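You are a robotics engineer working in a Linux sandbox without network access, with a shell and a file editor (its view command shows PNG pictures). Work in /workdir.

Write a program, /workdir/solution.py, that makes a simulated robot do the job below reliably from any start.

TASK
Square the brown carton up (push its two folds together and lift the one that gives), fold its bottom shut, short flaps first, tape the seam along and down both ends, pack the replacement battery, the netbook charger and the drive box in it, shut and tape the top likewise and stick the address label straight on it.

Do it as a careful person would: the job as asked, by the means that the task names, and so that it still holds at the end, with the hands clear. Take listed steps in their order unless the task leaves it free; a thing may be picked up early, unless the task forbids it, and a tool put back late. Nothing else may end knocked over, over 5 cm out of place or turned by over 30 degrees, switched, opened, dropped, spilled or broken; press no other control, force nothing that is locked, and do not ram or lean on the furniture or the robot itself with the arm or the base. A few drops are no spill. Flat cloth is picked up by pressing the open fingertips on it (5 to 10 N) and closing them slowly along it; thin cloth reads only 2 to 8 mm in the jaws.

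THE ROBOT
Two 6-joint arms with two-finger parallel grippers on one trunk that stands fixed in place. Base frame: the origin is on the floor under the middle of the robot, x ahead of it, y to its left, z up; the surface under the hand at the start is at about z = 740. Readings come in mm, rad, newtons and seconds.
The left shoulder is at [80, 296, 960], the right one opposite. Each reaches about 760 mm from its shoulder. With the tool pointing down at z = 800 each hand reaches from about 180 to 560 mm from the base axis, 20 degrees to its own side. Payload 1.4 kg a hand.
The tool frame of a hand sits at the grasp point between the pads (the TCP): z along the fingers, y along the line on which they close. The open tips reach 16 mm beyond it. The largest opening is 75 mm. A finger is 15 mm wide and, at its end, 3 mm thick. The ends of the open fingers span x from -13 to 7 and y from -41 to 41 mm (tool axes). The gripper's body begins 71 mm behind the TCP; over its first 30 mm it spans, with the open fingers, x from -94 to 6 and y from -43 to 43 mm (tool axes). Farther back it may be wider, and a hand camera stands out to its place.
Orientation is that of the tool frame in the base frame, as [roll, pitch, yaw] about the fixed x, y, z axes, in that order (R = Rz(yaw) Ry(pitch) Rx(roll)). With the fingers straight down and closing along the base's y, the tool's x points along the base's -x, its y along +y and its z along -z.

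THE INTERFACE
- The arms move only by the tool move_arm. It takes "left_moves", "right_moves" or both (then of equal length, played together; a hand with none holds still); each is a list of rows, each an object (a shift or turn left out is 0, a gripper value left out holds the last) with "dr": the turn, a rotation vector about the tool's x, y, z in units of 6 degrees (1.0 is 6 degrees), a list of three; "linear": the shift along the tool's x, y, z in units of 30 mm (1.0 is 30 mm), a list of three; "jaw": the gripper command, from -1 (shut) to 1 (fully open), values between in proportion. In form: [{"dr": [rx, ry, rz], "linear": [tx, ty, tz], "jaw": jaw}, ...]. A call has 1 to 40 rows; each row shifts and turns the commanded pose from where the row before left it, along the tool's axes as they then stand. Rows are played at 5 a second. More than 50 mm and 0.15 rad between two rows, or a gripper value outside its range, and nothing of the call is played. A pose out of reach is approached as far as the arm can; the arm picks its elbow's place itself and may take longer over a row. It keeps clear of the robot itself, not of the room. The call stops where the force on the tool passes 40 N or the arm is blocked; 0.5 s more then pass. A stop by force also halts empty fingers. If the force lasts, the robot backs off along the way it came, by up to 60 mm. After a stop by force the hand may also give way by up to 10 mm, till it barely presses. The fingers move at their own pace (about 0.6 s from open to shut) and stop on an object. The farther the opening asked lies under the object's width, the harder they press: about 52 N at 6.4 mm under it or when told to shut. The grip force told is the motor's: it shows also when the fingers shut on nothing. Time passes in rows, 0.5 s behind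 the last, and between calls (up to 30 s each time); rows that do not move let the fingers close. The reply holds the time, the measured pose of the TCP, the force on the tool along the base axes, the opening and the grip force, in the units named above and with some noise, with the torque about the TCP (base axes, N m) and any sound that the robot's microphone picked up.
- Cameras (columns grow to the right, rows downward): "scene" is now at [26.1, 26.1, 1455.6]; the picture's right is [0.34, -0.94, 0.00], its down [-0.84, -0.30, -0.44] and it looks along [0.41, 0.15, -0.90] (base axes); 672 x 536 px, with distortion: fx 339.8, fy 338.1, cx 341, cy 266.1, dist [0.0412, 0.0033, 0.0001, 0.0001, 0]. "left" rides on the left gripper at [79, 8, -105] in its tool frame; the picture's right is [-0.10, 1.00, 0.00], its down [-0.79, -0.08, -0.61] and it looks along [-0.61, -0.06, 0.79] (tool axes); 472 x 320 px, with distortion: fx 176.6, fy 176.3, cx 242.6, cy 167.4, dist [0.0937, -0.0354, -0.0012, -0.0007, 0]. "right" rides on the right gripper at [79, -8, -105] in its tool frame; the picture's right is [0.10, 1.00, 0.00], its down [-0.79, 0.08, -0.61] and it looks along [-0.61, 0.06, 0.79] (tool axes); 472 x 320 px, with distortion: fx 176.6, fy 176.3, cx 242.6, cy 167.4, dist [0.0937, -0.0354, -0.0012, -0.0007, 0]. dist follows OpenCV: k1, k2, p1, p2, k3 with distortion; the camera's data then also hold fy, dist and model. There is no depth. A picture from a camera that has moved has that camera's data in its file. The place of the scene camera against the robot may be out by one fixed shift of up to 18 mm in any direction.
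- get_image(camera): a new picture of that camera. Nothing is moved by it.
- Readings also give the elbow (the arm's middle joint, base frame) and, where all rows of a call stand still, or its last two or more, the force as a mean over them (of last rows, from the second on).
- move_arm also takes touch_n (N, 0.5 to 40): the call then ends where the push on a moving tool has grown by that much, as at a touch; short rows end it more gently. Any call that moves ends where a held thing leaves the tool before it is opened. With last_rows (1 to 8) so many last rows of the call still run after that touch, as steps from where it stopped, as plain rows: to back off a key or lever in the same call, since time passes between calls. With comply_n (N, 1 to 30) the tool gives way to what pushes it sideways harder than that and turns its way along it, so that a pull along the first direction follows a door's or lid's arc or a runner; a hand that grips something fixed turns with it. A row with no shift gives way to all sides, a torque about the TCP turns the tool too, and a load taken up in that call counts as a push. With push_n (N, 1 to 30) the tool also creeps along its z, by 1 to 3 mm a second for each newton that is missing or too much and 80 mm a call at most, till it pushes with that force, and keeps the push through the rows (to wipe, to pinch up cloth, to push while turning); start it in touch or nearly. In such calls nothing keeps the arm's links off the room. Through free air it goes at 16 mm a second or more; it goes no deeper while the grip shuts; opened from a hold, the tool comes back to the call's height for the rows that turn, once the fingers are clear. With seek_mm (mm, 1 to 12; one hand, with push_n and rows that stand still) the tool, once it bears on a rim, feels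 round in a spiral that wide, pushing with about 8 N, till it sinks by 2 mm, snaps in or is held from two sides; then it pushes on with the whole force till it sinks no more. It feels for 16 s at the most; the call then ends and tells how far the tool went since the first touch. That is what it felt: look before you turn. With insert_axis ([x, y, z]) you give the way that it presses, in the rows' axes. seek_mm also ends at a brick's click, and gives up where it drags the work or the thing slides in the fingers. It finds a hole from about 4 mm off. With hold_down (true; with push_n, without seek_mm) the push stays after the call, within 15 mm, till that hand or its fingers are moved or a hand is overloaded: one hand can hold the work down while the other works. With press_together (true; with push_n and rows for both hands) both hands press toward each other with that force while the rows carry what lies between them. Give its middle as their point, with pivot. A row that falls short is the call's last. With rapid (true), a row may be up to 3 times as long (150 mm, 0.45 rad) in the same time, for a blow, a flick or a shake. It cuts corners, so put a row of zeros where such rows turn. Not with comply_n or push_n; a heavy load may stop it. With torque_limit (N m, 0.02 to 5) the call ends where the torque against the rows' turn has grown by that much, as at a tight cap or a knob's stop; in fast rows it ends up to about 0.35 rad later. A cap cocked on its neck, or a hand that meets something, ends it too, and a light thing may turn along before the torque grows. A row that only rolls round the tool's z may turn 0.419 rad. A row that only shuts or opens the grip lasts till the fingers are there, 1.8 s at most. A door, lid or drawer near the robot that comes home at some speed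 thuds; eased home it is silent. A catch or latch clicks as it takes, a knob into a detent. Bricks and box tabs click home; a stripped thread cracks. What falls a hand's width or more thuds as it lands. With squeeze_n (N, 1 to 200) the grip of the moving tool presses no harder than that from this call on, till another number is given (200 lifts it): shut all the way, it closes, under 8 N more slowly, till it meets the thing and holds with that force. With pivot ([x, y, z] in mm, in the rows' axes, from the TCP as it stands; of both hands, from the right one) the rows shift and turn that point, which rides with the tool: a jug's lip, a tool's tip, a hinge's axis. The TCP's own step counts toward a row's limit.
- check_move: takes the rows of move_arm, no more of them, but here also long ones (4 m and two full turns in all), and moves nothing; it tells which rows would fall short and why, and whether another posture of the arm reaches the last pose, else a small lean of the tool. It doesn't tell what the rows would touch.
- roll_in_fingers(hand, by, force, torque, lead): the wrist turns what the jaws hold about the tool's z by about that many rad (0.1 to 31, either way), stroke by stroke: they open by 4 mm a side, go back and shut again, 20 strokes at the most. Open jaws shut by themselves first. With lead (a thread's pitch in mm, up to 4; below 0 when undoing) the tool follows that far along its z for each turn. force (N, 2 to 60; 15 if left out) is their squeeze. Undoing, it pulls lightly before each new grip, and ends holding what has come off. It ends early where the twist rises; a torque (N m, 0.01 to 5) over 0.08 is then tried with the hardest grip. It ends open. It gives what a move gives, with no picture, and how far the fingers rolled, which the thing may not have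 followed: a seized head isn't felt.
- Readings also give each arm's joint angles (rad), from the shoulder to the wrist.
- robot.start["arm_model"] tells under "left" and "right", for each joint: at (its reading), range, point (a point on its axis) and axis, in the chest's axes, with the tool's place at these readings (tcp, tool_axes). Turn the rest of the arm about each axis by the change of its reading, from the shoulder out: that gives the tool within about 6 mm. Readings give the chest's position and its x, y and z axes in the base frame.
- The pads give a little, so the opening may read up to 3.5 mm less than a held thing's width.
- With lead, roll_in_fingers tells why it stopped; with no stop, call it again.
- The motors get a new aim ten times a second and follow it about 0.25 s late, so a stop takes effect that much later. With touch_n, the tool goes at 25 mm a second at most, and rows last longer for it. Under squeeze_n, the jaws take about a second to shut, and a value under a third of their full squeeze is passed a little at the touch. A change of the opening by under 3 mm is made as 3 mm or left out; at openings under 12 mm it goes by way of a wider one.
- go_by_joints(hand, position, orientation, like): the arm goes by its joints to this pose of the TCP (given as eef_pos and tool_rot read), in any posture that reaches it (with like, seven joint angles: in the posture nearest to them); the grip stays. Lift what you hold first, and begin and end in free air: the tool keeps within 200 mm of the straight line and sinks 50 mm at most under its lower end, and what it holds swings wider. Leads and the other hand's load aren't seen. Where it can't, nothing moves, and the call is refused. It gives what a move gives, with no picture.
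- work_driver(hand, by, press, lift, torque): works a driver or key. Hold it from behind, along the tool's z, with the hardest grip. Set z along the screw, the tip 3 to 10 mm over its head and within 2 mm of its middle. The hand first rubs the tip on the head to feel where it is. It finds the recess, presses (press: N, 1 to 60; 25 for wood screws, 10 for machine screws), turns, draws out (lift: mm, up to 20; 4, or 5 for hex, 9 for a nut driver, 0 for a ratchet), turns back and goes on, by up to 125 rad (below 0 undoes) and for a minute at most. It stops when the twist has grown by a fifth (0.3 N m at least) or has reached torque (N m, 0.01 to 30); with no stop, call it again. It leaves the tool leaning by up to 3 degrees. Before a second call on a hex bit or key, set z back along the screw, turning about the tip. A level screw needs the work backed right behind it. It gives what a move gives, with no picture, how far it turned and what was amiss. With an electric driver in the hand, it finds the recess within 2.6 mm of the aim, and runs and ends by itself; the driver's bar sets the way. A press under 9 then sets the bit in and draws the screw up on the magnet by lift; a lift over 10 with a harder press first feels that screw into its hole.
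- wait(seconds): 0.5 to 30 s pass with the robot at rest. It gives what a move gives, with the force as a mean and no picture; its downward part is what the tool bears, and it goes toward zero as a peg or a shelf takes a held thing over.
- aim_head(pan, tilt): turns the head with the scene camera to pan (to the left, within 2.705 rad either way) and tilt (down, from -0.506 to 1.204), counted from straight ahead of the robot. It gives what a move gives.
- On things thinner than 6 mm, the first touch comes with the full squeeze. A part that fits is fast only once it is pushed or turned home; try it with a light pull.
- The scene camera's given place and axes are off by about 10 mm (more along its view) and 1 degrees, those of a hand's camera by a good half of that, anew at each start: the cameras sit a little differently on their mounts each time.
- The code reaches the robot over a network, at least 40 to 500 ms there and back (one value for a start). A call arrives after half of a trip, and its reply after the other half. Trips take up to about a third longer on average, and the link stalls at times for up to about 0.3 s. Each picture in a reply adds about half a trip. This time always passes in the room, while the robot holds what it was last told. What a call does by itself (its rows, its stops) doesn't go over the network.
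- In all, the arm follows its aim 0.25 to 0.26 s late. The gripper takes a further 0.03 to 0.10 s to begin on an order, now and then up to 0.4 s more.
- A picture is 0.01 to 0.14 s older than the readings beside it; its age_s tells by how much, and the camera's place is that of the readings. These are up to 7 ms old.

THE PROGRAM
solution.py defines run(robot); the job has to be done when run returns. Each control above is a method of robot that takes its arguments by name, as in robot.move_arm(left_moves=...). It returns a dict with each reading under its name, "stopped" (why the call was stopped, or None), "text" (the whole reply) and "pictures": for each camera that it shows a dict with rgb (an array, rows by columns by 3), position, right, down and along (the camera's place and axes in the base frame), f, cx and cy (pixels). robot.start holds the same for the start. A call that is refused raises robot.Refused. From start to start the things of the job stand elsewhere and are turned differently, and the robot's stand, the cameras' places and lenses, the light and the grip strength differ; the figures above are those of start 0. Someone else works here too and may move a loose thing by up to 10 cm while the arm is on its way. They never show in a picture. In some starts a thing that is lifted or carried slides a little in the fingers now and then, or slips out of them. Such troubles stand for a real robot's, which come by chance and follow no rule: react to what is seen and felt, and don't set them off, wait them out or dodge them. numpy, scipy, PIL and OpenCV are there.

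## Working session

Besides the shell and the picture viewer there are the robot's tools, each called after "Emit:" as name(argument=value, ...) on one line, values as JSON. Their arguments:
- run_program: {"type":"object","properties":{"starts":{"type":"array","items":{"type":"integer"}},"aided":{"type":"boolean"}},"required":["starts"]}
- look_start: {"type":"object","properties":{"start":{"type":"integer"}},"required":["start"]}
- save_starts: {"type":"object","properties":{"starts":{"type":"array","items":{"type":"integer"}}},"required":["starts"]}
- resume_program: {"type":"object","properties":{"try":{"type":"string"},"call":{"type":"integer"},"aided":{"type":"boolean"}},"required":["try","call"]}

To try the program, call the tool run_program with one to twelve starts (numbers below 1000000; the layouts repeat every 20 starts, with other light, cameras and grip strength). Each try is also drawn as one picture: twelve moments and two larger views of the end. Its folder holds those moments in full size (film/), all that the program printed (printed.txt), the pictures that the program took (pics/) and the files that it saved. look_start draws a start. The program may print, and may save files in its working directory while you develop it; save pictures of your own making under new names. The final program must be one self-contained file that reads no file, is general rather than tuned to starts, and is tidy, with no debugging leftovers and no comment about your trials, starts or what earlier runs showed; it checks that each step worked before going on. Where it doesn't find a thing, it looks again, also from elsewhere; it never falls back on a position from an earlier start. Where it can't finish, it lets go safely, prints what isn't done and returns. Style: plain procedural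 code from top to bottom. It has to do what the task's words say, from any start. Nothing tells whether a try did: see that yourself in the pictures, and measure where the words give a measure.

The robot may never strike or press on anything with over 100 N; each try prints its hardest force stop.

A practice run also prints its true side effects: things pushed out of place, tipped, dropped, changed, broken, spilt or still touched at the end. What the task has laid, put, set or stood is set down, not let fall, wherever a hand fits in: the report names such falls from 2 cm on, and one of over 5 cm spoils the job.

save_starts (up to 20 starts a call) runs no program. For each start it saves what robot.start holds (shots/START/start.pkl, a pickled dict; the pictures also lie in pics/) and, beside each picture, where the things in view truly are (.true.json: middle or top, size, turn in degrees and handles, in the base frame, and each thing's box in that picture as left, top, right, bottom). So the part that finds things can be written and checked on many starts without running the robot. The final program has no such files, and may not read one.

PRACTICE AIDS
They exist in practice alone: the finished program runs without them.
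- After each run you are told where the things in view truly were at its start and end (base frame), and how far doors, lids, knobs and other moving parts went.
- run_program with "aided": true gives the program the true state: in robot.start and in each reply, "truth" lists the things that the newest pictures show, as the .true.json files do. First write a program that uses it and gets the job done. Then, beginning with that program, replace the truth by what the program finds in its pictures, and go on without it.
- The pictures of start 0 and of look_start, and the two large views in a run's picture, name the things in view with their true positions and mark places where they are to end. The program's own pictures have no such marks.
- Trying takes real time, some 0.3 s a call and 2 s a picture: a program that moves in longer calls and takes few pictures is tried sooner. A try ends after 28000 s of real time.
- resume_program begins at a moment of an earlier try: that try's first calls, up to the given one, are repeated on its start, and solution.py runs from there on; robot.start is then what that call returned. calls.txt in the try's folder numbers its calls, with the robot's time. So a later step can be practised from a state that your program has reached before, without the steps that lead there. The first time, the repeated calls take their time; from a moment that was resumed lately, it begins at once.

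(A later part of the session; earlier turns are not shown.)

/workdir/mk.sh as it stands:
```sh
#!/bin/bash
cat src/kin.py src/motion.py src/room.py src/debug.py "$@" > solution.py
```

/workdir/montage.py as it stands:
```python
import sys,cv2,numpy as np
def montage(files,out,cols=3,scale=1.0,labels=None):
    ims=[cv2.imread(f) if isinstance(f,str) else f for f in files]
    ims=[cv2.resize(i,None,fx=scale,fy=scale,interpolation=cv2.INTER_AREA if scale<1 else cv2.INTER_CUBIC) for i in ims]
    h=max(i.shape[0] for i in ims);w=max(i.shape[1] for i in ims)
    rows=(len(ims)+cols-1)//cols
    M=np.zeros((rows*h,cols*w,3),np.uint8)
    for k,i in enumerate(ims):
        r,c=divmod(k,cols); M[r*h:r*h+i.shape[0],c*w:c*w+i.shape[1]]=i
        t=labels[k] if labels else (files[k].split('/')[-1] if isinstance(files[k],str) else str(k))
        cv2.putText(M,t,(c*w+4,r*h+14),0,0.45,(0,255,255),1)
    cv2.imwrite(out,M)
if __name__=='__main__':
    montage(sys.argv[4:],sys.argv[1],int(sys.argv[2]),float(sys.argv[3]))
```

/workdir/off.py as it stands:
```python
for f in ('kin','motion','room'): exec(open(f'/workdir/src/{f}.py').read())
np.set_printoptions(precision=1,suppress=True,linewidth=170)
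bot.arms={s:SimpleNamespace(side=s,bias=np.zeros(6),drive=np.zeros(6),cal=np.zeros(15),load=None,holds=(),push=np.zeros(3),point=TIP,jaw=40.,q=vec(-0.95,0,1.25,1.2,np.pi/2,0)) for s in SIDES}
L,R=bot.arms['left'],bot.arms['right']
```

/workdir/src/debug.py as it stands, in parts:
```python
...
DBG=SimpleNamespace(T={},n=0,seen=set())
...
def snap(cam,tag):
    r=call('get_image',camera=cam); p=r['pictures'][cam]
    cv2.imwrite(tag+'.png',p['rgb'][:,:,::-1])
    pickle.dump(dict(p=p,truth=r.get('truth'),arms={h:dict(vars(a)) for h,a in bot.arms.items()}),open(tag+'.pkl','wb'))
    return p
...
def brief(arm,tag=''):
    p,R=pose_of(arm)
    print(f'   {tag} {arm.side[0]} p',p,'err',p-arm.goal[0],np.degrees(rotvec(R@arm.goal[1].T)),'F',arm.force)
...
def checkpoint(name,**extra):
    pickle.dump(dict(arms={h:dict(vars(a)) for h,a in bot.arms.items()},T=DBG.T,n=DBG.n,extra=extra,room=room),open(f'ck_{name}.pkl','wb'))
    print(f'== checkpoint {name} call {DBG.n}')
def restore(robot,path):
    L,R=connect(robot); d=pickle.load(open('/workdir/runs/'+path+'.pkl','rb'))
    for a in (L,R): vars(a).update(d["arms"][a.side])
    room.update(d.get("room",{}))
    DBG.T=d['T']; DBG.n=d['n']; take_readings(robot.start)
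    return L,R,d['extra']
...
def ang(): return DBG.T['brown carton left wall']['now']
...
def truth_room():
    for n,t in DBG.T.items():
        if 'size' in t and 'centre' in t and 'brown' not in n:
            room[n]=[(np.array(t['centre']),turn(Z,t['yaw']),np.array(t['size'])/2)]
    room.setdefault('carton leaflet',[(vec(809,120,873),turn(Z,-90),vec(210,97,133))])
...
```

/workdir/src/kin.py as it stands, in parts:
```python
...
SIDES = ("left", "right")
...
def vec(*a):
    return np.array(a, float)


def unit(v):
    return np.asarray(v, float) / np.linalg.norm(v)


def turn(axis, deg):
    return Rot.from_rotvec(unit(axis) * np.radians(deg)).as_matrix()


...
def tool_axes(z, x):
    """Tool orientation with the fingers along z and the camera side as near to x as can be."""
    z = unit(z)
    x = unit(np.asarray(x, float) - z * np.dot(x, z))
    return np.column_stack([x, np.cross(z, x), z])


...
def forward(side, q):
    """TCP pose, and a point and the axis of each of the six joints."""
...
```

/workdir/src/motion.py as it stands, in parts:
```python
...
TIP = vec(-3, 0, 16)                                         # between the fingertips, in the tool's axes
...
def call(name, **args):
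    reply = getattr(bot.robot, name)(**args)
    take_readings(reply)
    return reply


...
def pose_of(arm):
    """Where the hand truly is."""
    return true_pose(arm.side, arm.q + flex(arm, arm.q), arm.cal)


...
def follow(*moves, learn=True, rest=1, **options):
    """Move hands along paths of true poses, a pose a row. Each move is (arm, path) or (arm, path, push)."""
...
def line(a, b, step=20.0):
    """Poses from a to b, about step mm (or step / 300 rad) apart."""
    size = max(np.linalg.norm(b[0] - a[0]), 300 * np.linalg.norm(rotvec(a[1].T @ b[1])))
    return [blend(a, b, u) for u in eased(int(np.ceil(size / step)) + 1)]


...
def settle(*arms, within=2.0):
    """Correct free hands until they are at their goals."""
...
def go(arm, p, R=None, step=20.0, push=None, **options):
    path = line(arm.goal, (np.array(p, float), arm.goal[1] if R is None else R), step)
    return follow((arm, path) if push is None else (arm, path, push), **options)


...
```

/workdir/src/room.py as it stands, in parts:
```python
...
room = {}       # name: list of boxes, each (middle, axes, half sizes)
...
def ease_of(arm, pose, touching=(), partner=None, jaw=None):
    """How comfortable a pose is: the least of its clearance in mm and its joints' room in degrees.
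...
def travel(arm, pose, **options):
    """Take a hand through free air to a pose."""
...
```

View /workdir/tmp/m.png

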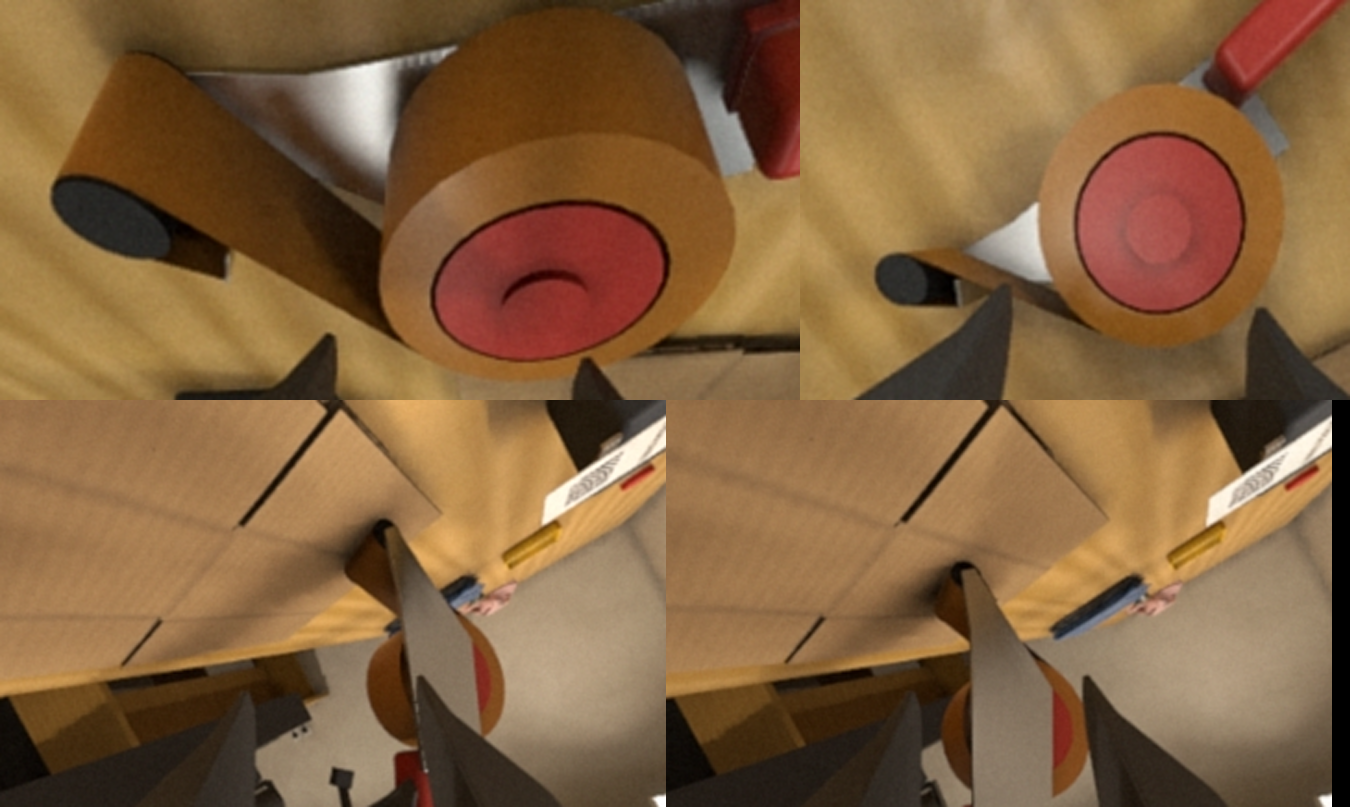

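```bash
cd /workdir && cat > scan4.py <<'EOF'
exec(open('off.py').read())
import sys
def wall_grip(inward,d,gam,cam):
    z=inward*np.cos(np.radians(gam))+d*np.sin(np.radians(gam))
    return tool_axes(z,cam*(inward*np.sin(np.radians(gam))-d*np.cos(np.radians(gam))))   # cam=+1: camera toward wall
def scan(arm,c0,c1,u,total,zc=(0,0)):
    inward=u if arm is L else -u; w=np.cross(Z,u); out=[]
    for gam in (0,15,30,40,50):
      for cam in (1,-1):
        if cam<0 and gam in(0,50): continue
        for de in range(0,360,15):
            d=turn(u,de)@-Z; T0=wall_grip(inward,d,gam,cam); e=99
            for k,(c,a) in enumerate([(c0,0),(c1,total)]+[(np.r_[(c0+c1)[:2]/2,900],a) for a in np.linspace(0,total,5)]):
                T=turn(u,a)@T0; p=c-inward*113-T@TIP
                e=min(e,ease_of(arm,(p,T),partner=np.array([[0,0,-999,1.]]),jaw=60))
                if e<0: break
            out.append((round(e),gam,cam,de))
    return sorted(out)[::-1][:3]
u=-Y
print('bottom(-w) goes up for angle',[a for a in (90,-90) if (turn(u,a)@-X)[2]>.9])
for name,z0,z1,tot in (('T1',813,856,90),('T2a',866,813,-90),('T2b',813,795,-90),('T2a+',866,813,90),('T2b+',813,795,90),('T2',866,795,180),('T2-',866,795,-180)):
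    print(name)
    for x,y in ((280,0),(360,0),(440,0),(360,-100),(440,-100)):
        print('  ',x,y,*[scan(a,vec(x,y,z0),vec(x,y,z1),u,tot)[:2] for a in (L,R)])
EOF
time python scan4.py
```

```text
bottom(-w) goes up for angle [-90]
T1
   280 0 [(9, 30, 1, 300), (7, 30, 1, 315)] [(9, 30, 1, 300), (7, 30, 1, 315)]
   360 0 [(21, 30, 1, 330), (17, 40, 1, 330)] [(21, 30, 1, 330), (17, 40, 1, 330)]
   440 0 [(17, 30, 1, 330), (10, 30, 1, 345)] [(17, 30, 1, 330), (10, 30, 1, 345)]
   360 -100 [(28, 30, -1, 315), (17, 40, -1, 330)] [(14, 30, 1, 345), (9, 40, 1, 345)]
   440 -100 [(27, 30, -1, 330), (16, 40, -1, 330)] [(10, 40, 1, 345), (9, 50, 1, 345)]
T2a
   280 0 [(9, 30, 1, 30), (8, 15, -1, 30)] [(9, 30, 1, 30), (8, 15, -1, 30)]
   360 0 [(25, 30, 1, 60), (20, 40, 1, 60)] [(25, 30, 1, 60), (20, 40, 1, 60)]
   440 0 [(17, 30, 1, 60), (13, 30, 1, 75)] [(17, 30, 1, 60), (13, 30, 1, 75)]
   360 -100 [(28, 30, -1, 45), (24, 40, -1, 60)] [(14, 40, 1, 75), (14, 30, 1, 75)]
   440 -100 [(31, 30, -1, 60), (16, 40, -1, 60)] [(11, 50, 1, 75), (10, 40, 1, 75)]
T2b
   280 0 [(5, 30, 1, 30), (2, 15, -1, 30)] [(5, 30, 1, 30), (2, 15, -1, 30)]
   360 0 [(9, 30, 1, 45), (5, 30, 1, 60)] [(9, 30, 1, 45), (5, 30, 1, 60)]
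   440 0 [(12, 30, 1, 60), (8, 40, 1, 60)] [(12, 30, 1, 60), (8, 40, 1, 60)]
   360 -100 [(21, 30, -1, 45), (17, 40, -1, 45)] [(14, 30, 1, 75), (4, 40, 1, 60)]
   440 -100 [(16, 40, -1, 60), (13, 30, -1, 60)] [(10, 40, 1, 75), (7, 30, 1, 75)]
T2a+
   280 0 [(9, 30, 1, 300), (4, 15, 1, 315)] [(9, 30, 1, 300), (4, 15, 1, 315)]
   360 0 [(15, 15, -1, 315), (12, 30, 1, 315)] [(15, 15, -1, 315), (12, 30, 1, 315)]
   440 0 [(17, 30, 1, 330), (17, 15, -1, 330)] [(17, 30, 1, 330), (17, 15, -1, 330)]
   360 -100 [(21, 30, -1, 315), (17, 40, -1, 315)] [(14, 30, 1, 345), (4, 40, 1, 330)]
   440 -100 [(16, 40, -1, 330), (14, 15, -1, 315)] [(10, 40, 1, 345), (7, 30, 1, 345)]
T2b+
   280 0 [(9, 30, 1, 300), (1, 40, 1, 300)] [(9, 30, 1, 300), (1, 40, 1, 300)]
   360 0 [(9, 30, 1, 315), (4, 40, 1, 315)] [(9, 30, 1, 315), (4, 40, 1, 315)]
   440 0 [(8, 40, 1, 330), (8, 15, -1, 330)] [(8, 40, 1, 330), (8, 15, -1, 330)]
   360 -100 [(16, 40, -1, 315), (14, 30, -1, 315)] [(4, 40, 1, 330), (4, 30, 1, 345)]
   440 -100 [(14, 40, -1, 330), (7, 30, -1, 330)] [(7, 40, 1, 345), (4, 30, 1, 345)]
T2
   280 0 [(-50, 40, 1, 45), (-50, 30, 1, 285)] [(-50, 40, 1, 45), (-50, 30, 1, 285)]
   360 0 [(-51, 30, 1, 300), (-52, 15, -1, 300)] [(-51, 30, 1, 300), (-52, 15, -1, 300)]
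   440 0 [(-51, 0, 1, 225), (-51, 0, 1, 210)] [(-51, 0, 1, 225), (-51, 0, 1, 210)]
   360 -100 [(-52, 50, 1, 345), (-52, 50, 1, 15)] [(-3, 30, -1, 75), (-53, 30, 1, 315)]
   440 -100 [(-50, 30, 1, 315), (-50, 15, -1, 75)] [(-50, 15, 1, 345), (-52, 15, 1, 90)]
T2-
   280 0 [(-50, 40, 1, 45), (-50, 30, 1, 285)] [(-50, 40, 1, 45), (-50, 30, 1, 285)]
   360 0 [(-51, 30, 1, 300), (-52, 15, -1, 300)] [(-51, 30, 1, 300), (-52, 15, -1, 300)]
   440 0 [(-51, 0, 1, 225), (-51, 0, 1, 210)] [(-51, 0, 1, 225), (-51, 0, 1, 210)]
   360 -100 [(-52, 50, 1, 345), (-52, 50, 1, 15)] [(-3, 30, -1, 75), (-53, 30, 1, 315)]
   440 -100 [(-50, 30, 1, 315), (-50, 15, -1, 75)] [(-50, 15, 1, 345), (-52, 15, 1, 90)]
real	0m5.023s
user	0m5.087s
sys	0m0.048s
```

```bash
cd /workdir && cat > exp/turn.py <<'EOF'
def cpose():
    T=DBG.T; f=np.array(T['brown carton']['centre']); 
    b=T['brown carton back wall']; n=-unit(b['axis']); v=f-np.array(b['centre']); v=unit(v-n*(v@n))
    return (f+np.array(b['centre']))/2, np.column_stack([np.cross(v,n),v,n])
def cshow(tag=''):
    c,C=cpose(); print(f'#{DBG.n} {tag} c',c,'u',(C[:,0]*100).round(),'n',(C[:,2]*100).round(),' '.join('%s:%d'%(''.join(w[0] for w in n.split()[2:]),t['now']) for n,t in sorted(DBG.T.items()) if 'now' in t))
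def wall_grip(inward,d,gam,cam):
    z=inward*np.cos(np.radians(gam))+d*np.sin(np.radians(gam))
    return tool_axes(z,cam*(inward*np.sin(np.radians(gam))-d*np.cos(np.radians(gam))))
NOBODY=np.array([[0,0,-999,1.]])
def turn_over(L,R,c0,u,total,c1,u1=None,force=6,lift=900):
    yaw=0 if u1 is None else np.degrees(np.arctan2(np.cross(u,u1)[2],u@u1))
    stations=[(c0,np.eye(3))]+[(np.r_[(c0+(c1-c0)*k)[:2],lift],turn(Z,yaw*k)@turn(u,total*k)) for k in np.linspace(0,1,5)]+[(c1,turn(Z,yaw)@turn(u,total))]
    G={}
    for arm,inward in ((L,u),(R,-u)):
        best=(-99,)
        for gam in (20,30,40,50):
            for cam in (1,-1):
                for de in range(0,360,10):
                    T0=wall_grip(inward,turn(u,de)@-Z,gam,cam); e=99
                    if cam<0 and gam>30: continue
                    for c,M in stations:
                        T=M@T0; e=min(e,ease_of(arm,(c-M@inward*113-T@TIP,T),partner=NOBODY,jaw=55,touching=('table',)))
                        if e<best[0]: break
                    if e>best[0]: best=(e,T0,gam,cam,de)
        print(arm.side,round(best[0]),best[2:]); G[arm.side]=(inward,best[1]); arm.jaw=55
    def at(arm,c,M,off=0):
        inward,T0=G[arm.side]; T=M@T0
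        return c-M@inward*(113+off)-T@vec(-3,0,16),T
    I=np.eye(3); room['carton']=[(c0,np.column_stack([u,np.cross(Z,u),Z]),vec(113,116,c0[2]-740))]
    for a in (L,R): travel(a,at(a,c0,I,30))
    settle(L,R); cshow('pre')
    follow(*[(a,line(a.goal,at(a,c0,I,4),6)) for a in (L,R)])
    follow(*[(a,[at(a,c0,I,3)]*5,G[a.side][0]*force) for a in (L,R)],learn=False); cshow('held'); brief(L); brief(R)
    for i,(s0,s1) in enumerate(zip(stations,stations[1:])):
        follow(*[(a,[at(a,c,M,3) for c,M in line(s0,s1,14)],s1[1]@G[a.side][0]*force) for a in (L,R)],learn=False); cshow('st%d'%i)
    brief(L); brief(R)
    c,M=stations[-1]
    follow(*[(a,[at(a,c-Z*4,M,3)]*3) for a in (L,R)],learn=False); cshow('down')
    follow(*[(a,[at(a,c,M,3)]*3+line(at(a,c,M,3),at(a,c,M,35),8),0*Z) for a in (L,R)],learn=False); cshow('free')
EOF
cat > exp/e18.py <<'EOF'
def run(robot):
    L,R,_=restore(robot,'015_start3/ck_c'); call('get_image',camera='scene'); truth_room(); cshow('start')
    c,C=cpose(); u=unit(C[:,0]*vec(1,1,0))
    turn_over(L,R,c,u,-90,vec(410,-60,856),-Y)
    snap('scene','s1'); checkpoint('a')
EOF
./mk.sh exp/turn.py exp/e18.py
```

```text
(no output)
```

Emit:
resume_program(try="015_start3", call=37, aided=true)

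```text
start 3: the program ran to its end; ended at 121 s after 19 calls; force stops 0; side effects: spares carton back is still touched; picture: runs/020_start3/film.png
truly, at the start (base frame, mm): brown carton middle [420.0, -30.0, 742.0], turned -90.0 degrees; replacement battery middle [490.0, 289.0, 749.0], turned -27.0 degrees; brown carton inside top [380.0, -30.0, 813.0], turned -90.0 degrees; netbook charger middle [488.0, 151.0, 754.0], turned -9.0 degrees; drive box middle [614.0, 28.0, 751.0], turned 123.0 degrees; address label middle [650.0, -190.0, 815.0], turned -90.0 degrees; brown carton back bottom flap middle [339.0, -170.0, 751.0], turned to 0.0 degrees (shut 90.0, open 0.0); brown carton front bottom flap middle [339.0, -30.0, 742.0], turned to 0.0 degrees (shut 90.0, open 0.0); brown carton back wall middle [420.0, -170.0, 751.0], turned to 178.0 degrees (shut 90.0, open 0.0); brown carton left bottom flap middle [343.0, 10.0, 748.0], turned to 0.0 degrees (shut 90.0, open 0.0); brown carton left wall middle [420.0, 10.0, 748.0], turned to 2.0 degrees (shut 90.0, open 0.0); brown carton back top flap middle [501.0, -170.0, 751.0], turned to 0.0 degrees (shut 90.0, open 0.0); brown carton front top flap middle [501.0, -30.0, 742.0], turned to 0.0 degrees (shut 90.0, open 0.0); brown carton left top flap middle [497.0, 10.0, 748.0], turned to 0.0 degrees (shut 90.0, open 0.0); red tape gun middle [464.0, -406.0, 769.0], turned 10.0 degrees; label feeder middle [676.0, -190.0, 777.0], turned -90.0 degrees
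truly, at the end (base frame, mm): brown carton middle [443.0, -68.0, 742.0], turned -82.0 degrees; replacement battery middle [490.0, 289.0, 749.0], turned -27.0 degrees; brown carton inside top [404.0, -73.0, 813.0], turned -82.0 degrees; netbook charger middle [488.0, 151.0, 754.0], turned -9.0 degrees; drive box middle [614.0, 28.0, 751.0], turned 123.0 degrees; address label middle [650.0, -190.0, 815.0], turned -90.0 degrees; brown carton back bottom flap middle [376.0, -173.0, 849.0], turned to 0.1 degrees (shut 90.0, open 0.0); brown carton back wall middle [457.0, -161.0, 849.0], turned to 132.6 degrees (shut 90.0, open 0.0); brown carton right bottom flap middle [389.0, -236.0, 794.0], turned to 0.0 degrees (shut 90.0, open 0.0); brown carton left wall middle [434.0, -4.0, 797.0], turned to 47.4 degrees (shut 90.0, open 0.0); brown carton back top flap middle [537.0, -149.0, 849.0], turned to -1.1 degrees (shut 90.0, open 0.0); brown carton left bottom flap middle [357.0, -15.0, 797.0], turned to -0.1 degrees (shut 90.0, open 0.0); brown carton left top flap middle [510.0, 7.0, 796.0], turned to 0.7 degrees (shut 90.0, open 0.0); brown carton right top flap middle [543.0, -213.0, 794.0], turned to -0.3 degrees (shut 90.0, open 0.0); brown carton front bottom flap middle [362.0, -79.0, 742.0], turned to 0.3 degrees (shut 90.0, open 0.0); brown carton front top flap middle [523.0, -56.0, 742.0], turned to 1.2 degrees (shut 90.0, open 0.0)
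truly, parts that move: brown carton back bottom flap turns from 90 (shut) to 0 (open) degrees: 0 at the start, 0 to 0.1 on the way, 0.1 at the end; brown carton front bottom flap turns from 90 (shut) to 0 (open) degrees: 0 at the start, 0 to 0.4 on the way, 0.3 at the end; brown carton back wall turns from 90 (shut) to 0 (open) degrees: 178 at the start, 45 to 178 on the way, 132.6 at the end; brown carton left bottom flap turns from 90 (shut) to 0 (open) degrees: 0 at the start, -0.1 to 0 on the way, -0.1 at the end; brown carton left wall turns from 90 (shut) to 0 (open) degrees: 2 at the start, 2 to 135 on the way, 47.4 at the end; brown carton back top flap turns from 90 (shut) to 0 (open) degrees: 0 at the start, -4.8 to 0 on the way, -1.1 at the end; brown carton front top flap turns from 90 (shut) to 0 (open) degrees: 0 at the start, 0 to 1.3 on the way, 1.2 at the end; brown carton left top flap turns from 90 (shut) to 0 (open) degrees: 0 at the start, 0 to 13.2 on the way, 0.7 at the end
#38 start c [451.5 -73.5 813.5] u [ 20. -98.   4.] n [98. 20. -0.] bbf:0 btf:-1 bw:88 fbf:0 ftf:1 lbf:0 ltf:0 lw:92 rbf:0 rtf:0 rw:92
left 14 (30, -1, 50)
right 10 (50, 1, 70)
#45 pre c [451.5 -73.5 813.5] u [ 20. -98.   4.] n [98. 20. -0.] bbf:0 btf:-1 bw:88 fbf:0 ftf:1 lbf:0 ltf:0 lw:92 rbf:0 rtf:0 rw:92
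#47 held c [451.  -71.  813.5] u [ 21. -98.   0.] n [98. 21. -0.] bbf:0 btf:-1 bw:90 fbf:0 ftf:1 lbf:0 ltf:0 lw:89 rbf:0 rtf:0 rw:92
    l p [416.5  56.7 812.9] err [-4.6  2.3 -4.1] [ 0.3  0.8 -0.3] F [0.3 7.5 4.2]
    r p [ 462.9 -197.5  815.7] err [-0.3  0.1 -2.7] [-0.9 -0.4  0.2] F [ 3.4 -7.3 -3.6]
#48 st0 c [454.5 -68.5 813.5] u [ 24. -97.   1.] n [97. 24. -0.] bbf:0 btf:-1 bw:89 fbf:0 ftf:1 lbf:0 ltf:0 lw:90 rbf:0 rtf:0 rw:92
#49 st1 c [456.5 -72.  819.5] u [ 24. -96.  11.] n [97. 24. -1.] bbf:0 btf:-1 bw:80 fbf:0 ftf:1 lbf:0 ltf:0 lw:99 rbf:0 rtf:0 rw:92
#50 st2 c [442.5 -77.5 813.5] u [ 18. -98.   4.] n [98. 18. -0.] bbf:0 btf:-1 bw:88 fbf:0 ftf:1 lbf:0 ltf:0 lw:92 rbf:0 rtf:0 rw:92
#51 st3 c [442.5 -77.5 813.5] u [ 18. -98.   4.] n [98. 18. -0.] bbf:0 btf:-1 bw:88 fbf:0 ftf:1 lbf:0 ltf:0 lw:92 rbf:0 rtf:0 rw:92
#52 st4 c [443.  -77.5 813.5] u [ 18. -98.   3.] n [98. 18. -0.] bbf:0 btf:-1 bw:88 fbf:0 ftf:1 lbf:0 ltf:0 lw:91 rbf:0 rtf:0 rw:92
#53 st5 c [446.  -94.5 812. ] u [ 18. -96. -21.] n [98. 18. -0.] bbf:0 btf:-1 bw:102 fbf:0 ftf:1 lbf:0 ltf:0 lw:77 rbf:0 rtf:0 rw:92
    l p [412.7  51.6 867.7] err [ -0.8 -19.8   7.6] [-4.7 -1.6 -0.8] F [1.5 0.1 1.6]
    r p [ 417.9 -167.   905.9] err [ 3.1 17.  36.5] [ 7.  -2.6 -0.3] F [ 0.  -2.7 11.8]
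#54 down c [446.  -93.5 812. ] u [ 18. -96. -21.] n [98. 18. -0.] bbf:0 btf:-1 bw:102 fbf:0 ftf:1 lbf:0 ltf:0 lw:77 rbf:0 rtf:0 rw:92
#55 free c [ 450.  -114.5  795.5] u [ 11. -74. -66.] n [99. 15. -0.] bbf:0 btf:-1 bw:132 fbf:0 ftf:1 lbf:0 ltf:0 lw:47 rbf:0 rtf:0 rw:92
== checkpoint a call 56
```

View /workdir/runs/020_start3/film.png

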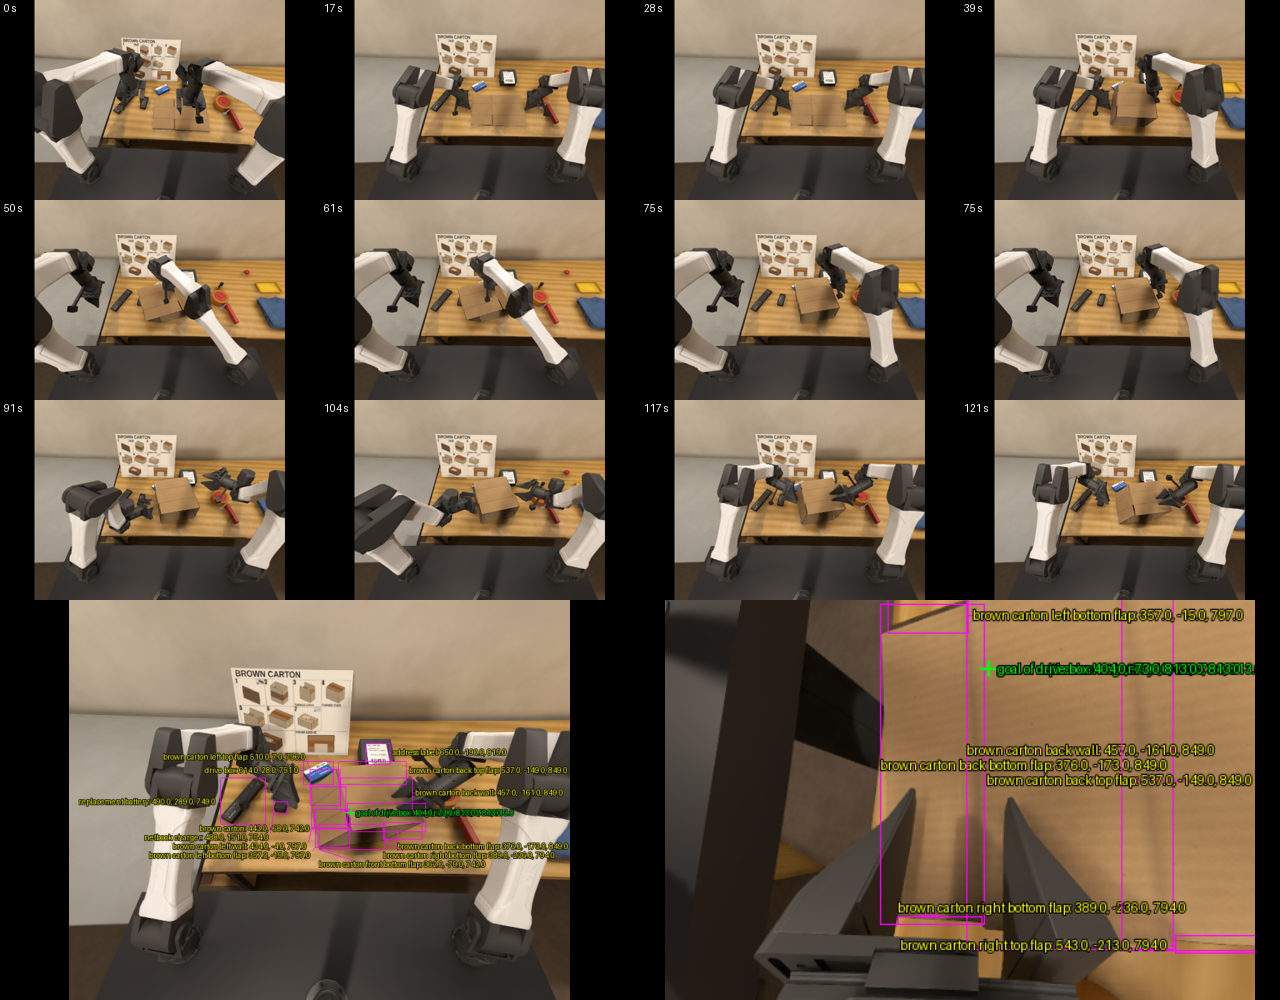

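```bash
cd /workdir && cat > exp/e19.py <<'EOF'
def run(robot):
    L,R,_=restore(robot,'015_start3/ck_c'); call('get_image',camera='scene'); truth_room(); cshow('start')
    c0,C=cpose(); u=unit(C[:,0]*vec(1,1,0))
    G={'left':(u,wall_grip(u,turn(u,50)@-Z,30,-1)),'right':(-u,wall_grip(-u,turn(u,70)@-Z,50,1))}
    L.jaw=R.jaw=55
    def at(arm,c,M,off=0):
        inward,T0=G[arm.side]; T=M@T0
        return c-M@inward*(113+off)-T@vec(-3,0,16),T
    I=np.eye(3); room['carton']=[(c0,np.column_stack([u,np.cross(Z,u),Z]),vec(113,116,c0[2]-740))]
    for a in (L,R): travel(a,at(a,c0,I,30))
    settle(L,R); checkpoint('a',G=G,c0=c0,u=u)
    follow(*[(a,line(a.goal,at(a,c0,I,4),6)) for a in (L,R)]); snap('left','l0'); snap('right','r0')
    def rep(t):
        c,C=cpose(); tl,tr=[pose_of(a)[0]+pose_of(a)[1]@TIP for a in (L,R)]
        print(t,'c',c-c0,'lw',ang(),'span %.1f'%((tr-tl)@u),'z',vec(tl[2],tr[2])-c0[2],'F',L.force,R.force)
    rep('near')
    for f in (6,10,14):
        follow(*[(a,[at(a,c0,I,3)]*5,G[a.side][0]*f) for a in (L,R)],learn=False); rep('f%d'%f)
        for h in (10,20,30,0):
            follow(*[(a,line(a.goal,at(a,c0+Z*h,I,3),4)) for a in (L,R)],learn=False); rep(' h%d'%h)
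            if h==30: snap('left','l%d'%f); snap('right','r%d'%f)
EOF
./mk.sh exp/turn.py exp/e19.py
```

```text
(no output)
```

Emit:
resume_program(try="015_start3", call=37, aided=true)

```text
start 3: the program ran to its end; ended at 128 s after 32 calls; force stops 0; side effects: spares carton right is still touched; spares carton left is still touched; picture: runs/021_start3/film.png
truly, at the start (base frame, mm): brown carton middle [420.0, -30.0, 742.0], turned -90.0 degrees; replacement battery middle [490.0, 289.0, 749.0], turned -27.0 degrees; brown carton inside top [380.0, -30.0, 813.0], turned -90.0 degrees; netbook charger middle [488.0, 151.0, 754.0], turned -9.0 degrees; drive box middle [614.0, 28.0, 751.0], turned 123.0 degrees; address label middle [650.0, -190.0, 815.0], turned -90.0 degrees; brown carton back bottom flap middle [339.0, -170.0, 751.0], turned to 0.0 degrees (shut 90.0, open 0.0); brown carton front bottom flap middle [339.0, -30.0, 742.0], turned to 0.0 degrees (shut 90.0, open 0.0); brown carton back wall middle [420.0, -170.0, 751.0], turned to 178.0 degrees (shut 90.0, open 0.0); brown carton left bottom flap middle [343.0, 10.0, 748.0], turned to 0.0 degrees (shut 90.0, open 0.0); brown carton left wall middle [420.0, 10.0, 748.0], turned to 2.0 degrees (shut 90.0, open 0.0); brown carton back top flap middle [501.0, -170.0, 751.0], turned to 0.0 degrees (shut 90.0, open 0.0); brown carton front top flap middle [501.0, -30.0, 742.0], turned to 0.0 degrees (shut 90.0, open 0.0); brown carton left top flap middle [497.0, 10.0, 748.0], turned to 0.0 degrees (shut 90.0, open 0.0); red tape gun middle [464.0, -406.0, 769.0], turned 10.0 degrees; label feeder middle [676.0, -190.0, 777.0], turned -90.0 degrees
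truly, at the end (base frame, mm): brown carton middle [454.0, -73.0, 742.0], turned -77.0 degrees; replacement battery middle [490.0, 289.0, 749.0], turned -27.0 degrees; netbook charger middle [488.0, 151.0, 754.0], turned -9.0 degrees; drive box middle [614.0, 28.0, 751.0], turned 123.0 degrees; address label middle [650.0, -190.0, 815.0], turned -90.0 degrees; brown carton left wall middle [429.0, 35.0, 814.0], turned to 89.0 degrees (shut 90.0, open 0.0); brown carton right wall middle [479.0, -183.0, 814.0], turned to 89.0 degrees (shut 90.0, open 0.0); brown carton right bottom flap middle [404.0, -200.0, 813.0], turned to 0.0 degrees (shut 90.0, open 0.0); brown carton left bottom flap middle [353.0, 18.0, 814.0], turned to -0.1 degrees (shut 90.0, open 0.0); brown carton left top flap middle [504.0, 52.0, 814.0], turned to 0.7 degrees (shut 90.0, open 0.0); brown carton right top flap middle [555.0, -165.0, 813.0], turned to -0.3 degrees (shut 90.0, open 0.0); brown carton back wall middle [454.0, -75.0, 885.0], turned to 91.0 degrees (shut 90.0, open 0.0); brown carton back bottom flap middle [375.0, -93.0, 885.0], turned to 0.1 degrees (shut 90.0, open 0.0); brown carton front bottom flap middle [374.0, -91.0, 742.0], turned to 0.3 degrees (shut 90.0, open 0.0); brown carton front top flap middle [533.0, -54.0, 743.0], turned to 1.3 degrees (shut 90.0, open 0.0); brown carton back top flap middle [533.0, -56.0, 886.0], turned to -1.1 degrees (shut 90.0, open 0.0)
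truly, parts that move: brown carton back bottom flap turns from 90 (shut) to 0 (open) degrees: 0 at the start, 0 to 0.1 on the way, 0.1 at the end; brown carton front bottom flap turns from 90 (shut) to 0 (open) degrees: 0 at the start, 0 to 0.3 on the way, 0.3 at the end; brown carton back wall turns from 90 (shut) to 0 (open) degrees: 178 at the start, 88 to 178 on the way, 91 at the end; brown carton left bottom flap turns from 90 (shut) to 0 (open) degrees: 0 at the start, -0.1 to 0 on the way, -0.1 at the end; brown carton left wall turns from 90 (shut) to 0 (open) degrees: 2 at the start, 2 to 92 on the way, 89 at the end; brown carton back top flap turns from 90 (shut) to 0 (open) degrees: 0 at the start, -1.1 to 0 on the way, -1.1 at the end; brown carton front top flap turns from 90 (shut) to 0 (open) degrees: 0 at the start, 0 to 1.3 on the way, 1.3 at the end; brown carton left top flap turns from 90 (shut) to 0 (open) degrees: 0 at the start, 0 to 0.7 on the way, 0.7 at the end
#38 start c [451.5 -73.5 813.5] u [ 20. -98.   4.] n [98. 20. -0.] bbf:0 btf:-1 bw:88 fbf:0 ftf:1 lbf:0 ltf:0 lw:92 rbf:0 rtf:0 rw:92
== checkpoint a call 45
near c [0.5 0.  0. ] lw 91.1 span 238.6 z [-0.7 -5. ] F [-2.   2.1  4.2] [ 2.3 -2.5 -2.5]
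f6 c [0.5 1.5 0. ] lw 89.9 span 235.2 z [-3.7 -2.8] F [0.5 7.5 3.6] [ 3.5 -7.2 -4.2]
 h10 c [0.5 2.5 0. ] lw 89.2 span 235.6 z [1.9 3.6] F [ 0.3  5.7 -5.8] [ 4.2 -8.  -5.7]
 h20 c [0.5 2.5 0. ] lw 89.0 span 235.6 z [11.2 14.5] F [-2.9  8.8 -4.7] [ 4.3 -8.4 -5.3]
 h30 c [0.5 2.5 0. ] lw 88.7 span 235.9 z [20.3 23.9] F [ 1.8  4.2 -5.4] [ 4.  -6.8 -4.3]
 h0 c [3. 2. 0.] lw 88.9 span 235.5 z [-2.3  0.5] F [-3.2  9.8  3.9] [-1.7 -7.6  3.1]
f10 c [1.  2.5 0. ] lw 89.0 span 234.5 z [-6.6 -2. ] F [-4.6 12.3 -4. ] [  4.4 -12.4  -4. ]
 h10 c [-0.5  3.   0. ] lw 88.9 span 235.0 z [-3.2  5.2] F [-0.4  9.2 -6.7] [  4.2 -11.   -5.1]
 h20 c [-0.5  2.5  0. ] lw 89.0 span 234.8 z [ 8.  15.5] F [-2.9 10.3 -4.4] [  4.4 -11.9  -3.7]
 h30 c [0.  3.5 0. ] lw 88.9 span 234.9 z [20.  25.3] F [ 1.7 10.4 -5.4] [  5.6 -10.9  -4.8]
 h0 c [1.5 1.5 0. ] lw 89.1 span 234.6 z [-3.5  0.8] F [-5.3 14.6  5.2] [  0.2 -11.6   3.2]
f14 c [1.5 1.5 0. ] lw 89.0 span 234.1 z [-3.8 -2.9] F [-6.7 18.2  4.3] [  3.9 -16.6   2.1]
 h10 c [0.5 2.  0. ] lw 88.8 span 234.9 z [0.2 4.6] F [-1.1 13.1 -6.7] [  5.7 -14.5  -5.9]
 h20 c [1. 1. 0.] lw 88.8 span 235.4 z [13.7 14. ] F [-3.8 15.4 -4.2] [  6.2 -12.6  -5.1]
 h30 c [0.5 1.  0.5] lw 88.8 span 235.1 z [22.4 26. ] F [ 1.5 12.5 -4.8] [  5.1 -15.3  -5.4]
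 h0 c [ 2.5 -0.5  0. ] lw 89.0 span 234.2 z [-2.7  0.4] F [-7.1 17.1  4.8] [  0.6 -15.1   3.8]
```

```bash
cd /workdir && python montage.py tmp/m.png 2 1.2 runs/021_start3/{l0,r0,l14,r14}.png; tail -5 runs/021_start3/calls.txt | cut -c1-400
```

```text
65 123.3 s move_arm
66 124.8 s move_arm
67 124.9 s get_image
68 125.0 s get_image
69 127.8 s move_arm
```

View /workdir/tmp/m.png

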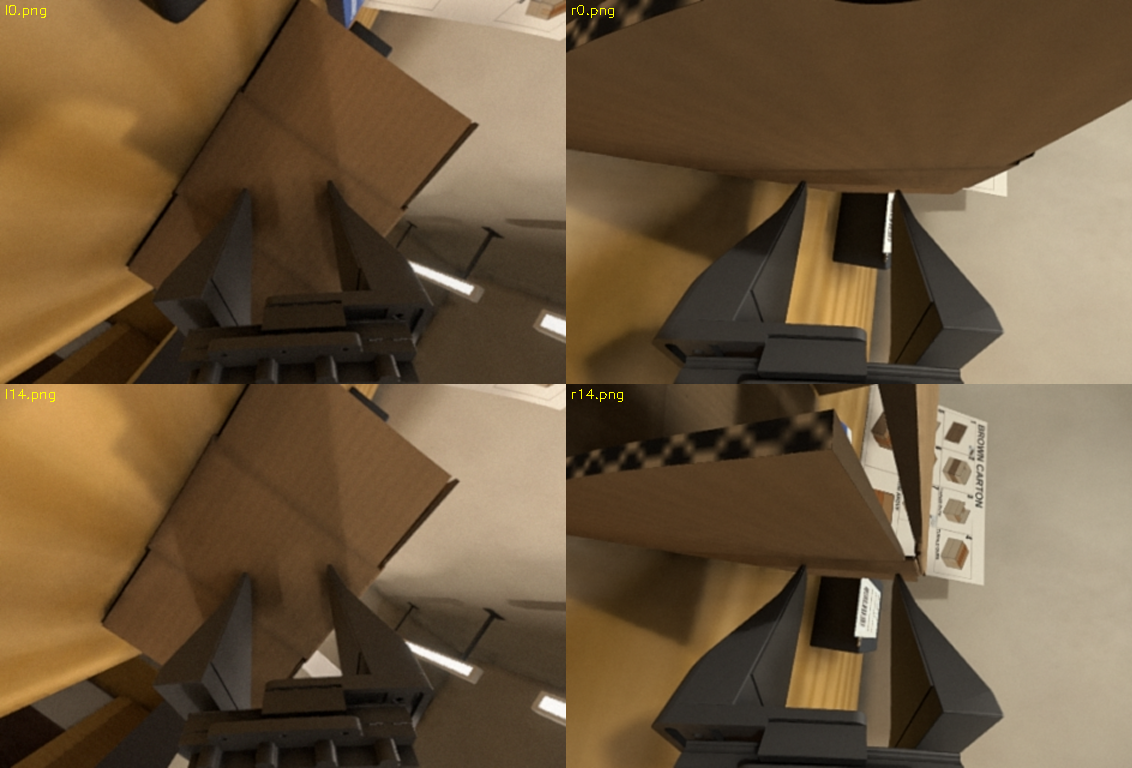

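```bash
cd /workdir && cat > exp/e20.py <<'EOF'
def run(robot):
    L,R,E=restore(robot,'021_start3/ck_a'); G,c0,u=E['G'],E['c0'],E['u']; w=np.cross(Z,u); I=np.eye(3)
    G['right']=(-u,wall_grip(-u,turn(u,60)@-Z,30,1))
    def at(arm,c,M,off=0):
        inward,T0=G[arm.side]; T=M@T0
        return c-M@inward*(113+off)-T@vec(-3,0,16),T
    go(R,*at(R,c0,I,30)); settle(R)
    follow(*[(a,line(a.goal,at(a,c0,I,4),6)) for a in (L,R)])
    def rep(t):
        c,C=cpose(); tl,tr=[pose_of(a)[0]+pose_of(a)[1]@TIP for a in (L,R)]
        print(t,'c',c-c0,'lw',ang(),'span %.1f'%((tr-tl)@u),'w',vec((tl-c0)@w,(tr-c0)@w),'z',vec(tl[2],tr[2])-c0[2],'F',L.force,R.force)
    follow(*[(a,[at(a,c0,I,3)]*5,G[a.side][0]*12) for a in (L,R)],learn=False); rep('held')
    for d,st in ((-w*20,4),(0*w,4),(Z*30,40),(0*w,10),(-w*20,40),(0*w,40)):
        follow(*[(a,line(a.goal,at(a,c0+d,I,3),st)) for a in (L,R)],learn=False,rest=0); rep(str(d)+str(st))
    follow(*[(a,[at(a,c0,I,3)]*5,G[a.side][0]*3) for a in (L,R)],learn=False); rep('light')
    Rr=forward('right',R.q); rows={a.side+'_moves':[{'linear':(a.aim[1].T@Z*3/30).tolist()}]*10 for a in (L,R)}
    r=call('move_arm',**rows,press_together=True,push_n=10,pivot=(Rr[1].T@(c0-Rr[0])).tolist()); rep('together'); print(r['text'][:900])
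EOF
./mk.sh exp/turn.py exp/e20.py
```

```text
(no output)
```

Emit:
resume_program(try="021_start3", call=45, aided=true)

```text
start 3: the program ran to its end; ended at 121 s after 15 calls; force stops 0; side effects: spares carton right is still touched; spares carton left is still touched; spares carton left bottom is still touched; picture: runs/022_start3/film.png
truly, at the start (base frame, mm): brown carton middle [420.0, -30.0, 742.0], turned -90.0 degrees; replacement battery middle [490.0, 289.0, 749.0], turned -27.0 degrees; brown carton inside top [380.0, -30.0, 813.0], turned -90.0 degrees; netbook charger middle [488.0, 151.0, 754.0], turned -9.0 degrees; drive box middle [614.0, 28.0, 751.0], turned 123.0 degrees; address label middle [650.0, -190.0, 815.0], turned -90.0 degrees; brown carton back bottom flap middle [339.0, -170.0, 751.0], turned to 0.0 degrees (shut 90.0, open 0.0); brown carton front bottom flap middle [339.0, -30.0, 742.0], turned to 0.0 degrees (shut 90.0, open 0.0); brown carton back wall middle [420.0, -170.0, 751.0], turned to 178.0 degrees (shut 90.0, open 0.0); brown carton left bottom flap middle [343.0, 10.0, 748.0], turned to 0.0 degrees (shut 90.0, open 0.0); brown carton left wall middle [420.0, 10.0, 748.0], turned to 2.0 degrees (shut 90.0, open 0.0); brown carton back top flap middle [501.0, -170.0, 751.0], turned to 0.0 degrees (shut 90.0, open 0.0); brown carton front top flap middle [501.0, -30.0, 742.0], turned to 0.0 degrees (shut 90.0, open 0.0); brown carton left top flap middle [497.0, 10.0, 748.0], turned to 0.0 degrees (shut 90.0, open 0.0); red tape gun middle [464.0, -406.0, 769.0], turned 10.0 degrees; label feeder middle [676.0, -190.0, 777.0], turned -90.0 degrees
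truly, at the end (base frame, mm): brown carton middle [451.0, -64.0, 751.0], turned -80.0 degrees; replacement battery middle [490.0, 289.0, 749.0], turned -27.0 degrees; netbook charger middle [488.0, 151.0, 754.0], turned -9.0 degrees; drive box middle [614.0, 28.0, 751.0], turned 123.0 degrees; address label middle [650.0, -190.0, 815.0], turned -90.0 degrees; brown carton left wall middle [432.0, 46.0, 814.0], turned to 86.0 degrees (shut 90.0, open 0.0); brown carton right wall middle [471.0, -173.0, 831.0], turned to 86.0 degrees (shut 90.0, open 0.0); brown carton right bottom flap middle [395.0, -187.0, 832.0], turned to 0.0 degrees (shut 90.0, open 0.0); brown carton left bottom flap middle [356.0, 32.0, 815.0], turned to 0.3 degrees (shut 90.0, open 0.0); brown carton left top flap middle [508.0, 59.0, 813.0], turned to 0.7 degrees (shut 90.0, open 0.0); brown carton right top flap middle [547.0, -160.0, 830.0], turned to -0.3 degrees (shut 90.0, open 0.0); brown carton back wall middle [452.0, -63.0, 894.0], turned to 94.0 degrees (shut 90.0, open 0.0); brown carton front bottom flap middle [371.0, -79.0, 752.0], turned to 0.6 degrees (shut 90.0, open 0.0); brown carton back bottom flap middle [372.0, -77.0, 895.0], turned to 0.1 degrees (shut 90.0, open 0.0); brown carton back top flap middle [532.0, -49.0, 894.0], turned to -1.1 degrees (shut 90.0, open 0.0); label feeder middle [676.0, -190.0, 777.0], turned -90.0 degrees
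truly, parts that move: brown carton back bottom flap turns from 90 (shut) to 0 (open) degrees: 0 at the start, 0 to 0.1 on the way, 0.1 at the end; brown carton front bottom flap turns from 90 (shut) to 0 (open) degrees: 0 at the start, 0 to 0.6 on the way, 0.6 at the end; brown carton back wall turns from 90 (shut) to 0 (open) degrees: 178 at the start, 88 to 178 on the way, 94 at the end; brown carton left bottom flap turns from 90 (shut) to 0 (open) degrees: 0 at the start, -0.1 to 0.3 on the way, 0.3 at the end; brown carton left wall turns from 90 (shut) to 0 (open) degrees: 2 at the start, 2 to 92 on the way, 86 at the end; brown carton back top flap turns from 90 (shut) to 0 (open) degrees: 0 at the start, -1.1 to 0 on the way, -1.1 at the end; brown carton front top flap turns from 90 (shut) to 0 (open) degrees: 0 at the start, 0 to 0 on the way, 0 at the end; brown carton left top flap turns from 90 (shut) to 0 (open) degrees: 0 at the start, 0 to 0.7 on the way, 0.7 at the end
held c [0.5 1.  2. ] lw 88.6 span 231.4 w [-5.7 -3.5] z [-5.2 -5.2] F [-1.1 13.   3.6] [  7.  -13.4  -4.2]
[-19.6  -4.    0. ]4 c [-19.5   0.5   0.5] lw 91.5 span 232.3 w [-19.2 -28. ] z [-8.6 -8. ] F [ 1.9 12.8 -4. ] [  6.2 -12.   -4.6]
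[ 0.  0. -0.]4 c [-2. -4.  6.] lw 83.2 span 231.3 w [-7.1  1.7] z [-3.   0.4] F [-8.1 12.7  3.7] [ -1.5 -10.3   2.7]
[ 0.  0. 30.]40 c [-7.  -1.5 24.5] lw 72.1 span 224.3 w [-5.  -6.8] z [27.2 38.7] F [ 0.5  8.6 -3.5] [  7.1 -11.9  -0.8]
[ 0.  0. -0.]10 c [  1.5 -10.   13.5] lw 72.4 span 227.4 w [-1.8  6.6] z [31.1 15.6] F [-10.1  14.7   8.6] [  2.6 -10.6   3.9]
[-19.6  -4.    0. ]40 c [-15.   -8.5   6. ] lw 84.5 span 232.4 w [ -4.8 -25.4] z [32.7  2.1] F [ 0.3 14.6  2.6] [  6.5 -12.8  -4. ]
[ 0.  0. -0.]40 c [  2.5 -11.5  12. ] lw 77.3 span 228.0 w [0.5 4.1] z [30.9 12.7] F [-8.4 15.2  7.9] [  0.3 -11.1   4.2]
light c [ 1. -8.  6.] lw 84.8 span 233.9 w [5.1 3.6] z [21.1  1.6] F [-4.3  6.6  6.7] [ 3.  -4.4  2.5]
together c [ 0. 10.  9.] lw 86.0 span 231.4 w [ 1.3 -1.7] z [-8.6  8. ] F [-2.3  9.8 -4.8] [ 5.1 -8.9 -4.4]
clock: 121.1
left_eef_pos: [425.7, 59.0, 805.7]
left_tool_rot: [2.117, 0.578, 0.984]
left_ft_force: [-2.3, 9.8, -4.8]
left_ft_torque: [0.03, -0.13, -0.18]
left_gripper_width: 55.3
left_grasp_force: 0.1
left_joint angles: [0.545, 0.586, 0.0, 2.538, -1.075, 1.244, -1.082]
left_elbow: [202.0, 213.9, 1180.1]
right_eef_pos: [461.8, -195.1, 834.4]
right_tool_rot: [1.838, -0.445, 2.743]
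right_ft_force: [5.1, -8.9, -4.4]
right_ft_torque: [-0.09, -0.05, 0.1]
right_gripper_width: 54.6
right_grasp_force: 0.5
right_joint angles: [-0.166, 0.876, 0.0, 1.895, -0.075, 0.267, 0.916]
right_elbow: [280.0, -337.1, 1129.0]
left joints allow a turn about the tool's z of: [0.873, -3.142]
right joints allow a turn about the tool's z of: [1.047, -3.142]
chest position: [0.2, -0.2, 960.0]
chest axes: [[1.0, 0.0, 0.0], [0.0, 1.0, 0.0], [0.0, 0.0, 1.0]]
head pan, tilt: [0.0, 1.0]
```

```bash
cd /workdir && cat > exp/e21.py <<'EOF'
def run(robot):
    L,R,E=restore(robot,'021_start3/ck_a'); G,c0,u=E['G'],E['c0'],E['u']; I=np.eye(3)
    def at(arm,c,off=0):
        inward,T=G[arm.side]
        return c-inward*(113+off)-T@vec(-3,0,16),T
    for gam,cam,jaw,side in ((30,-1,55,0),(15,-1,55,0),(0,1,55,0),(15,1,55,0),(30,1,55,0),(40,1,55,0),(30,1,0,0),(15,1,0,0),(20,-1,0,0),(15,1,0,25),(15,1,55,15)):
        c0,C=cpose(); c0[2]=813; u=unit(C[:,0]*vec(1,1,0))
        G['right']=(-u,wall_grip(-u,turn(u,70)@-Z,30,1)); L.jaw=jaw; R.jaw=55
        best=(-99,)
        for de in range(0,360,15):
            T=wall_grip(u,turn(u,de)@-Z,gam,cam); T=T@turn(X,side); G['left']=(u,T); e=ease_of(L,at(L,c0+Z*5,3),touching=('carton',))
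            if e>best[0]: best=(e,T,de)
        G['left']=(u,best[1]); room['carton']=[(c0,np.column_stack([u,np.cross(Z,u),Z]),vec(113,116,c0[2]-740))]
        ex=27*np.sin(np.radians(side))*(jaw>0)
        try: travel(L,at(L,c0,30+ex)); go(R,*at(R,c0,30))
        except Trouble as e: print(gam,cam,e); continue
        settle(L,R)
        follow((L,line(L.goal,at(L,c0,4+ex),6)),(R,line(R.goal,at(R,c0,4),6)))
        off={'left':2+ex,'right':2}
        follow(*[(a,[at(a,c0,off[a.side])]*5,G[a.side][0]*10) for a in (L,R)],learn=False)
        z0=[(pose_of(a)[0])[2] for a in (L,R)]
        follow(*[(a,line(a.goal,at(a,c0+Z*22,off[a.side]),4)) for a in (L,R)],learn=False); call('get_image',camera='scene')
        print(gam,cam,jaw,side,'de',best[2],'ease',round(best[0]),'hands',vec(*[pose_of(a)[0][2] for a in (L,R)])-z0,'walls',[DBG.T['brown carton %s wall'%s]['centre'][2]-814 for s in SIDES],'lw',ang())
        follow(*[(a,line(a.goal,at(a,c0,off[a.side]),4)) for a in (L,R)],learn=False)
        follow(*[(a,[a.goal]*3+line(a.goal,at(a,c0,35+ex),8),0*Z) for a in (L,R)],learn=False); call('get_image',camera='scene')
EOF
./mk.sh exp/turn.py exp/e21.py
```

```text
(no output)
```

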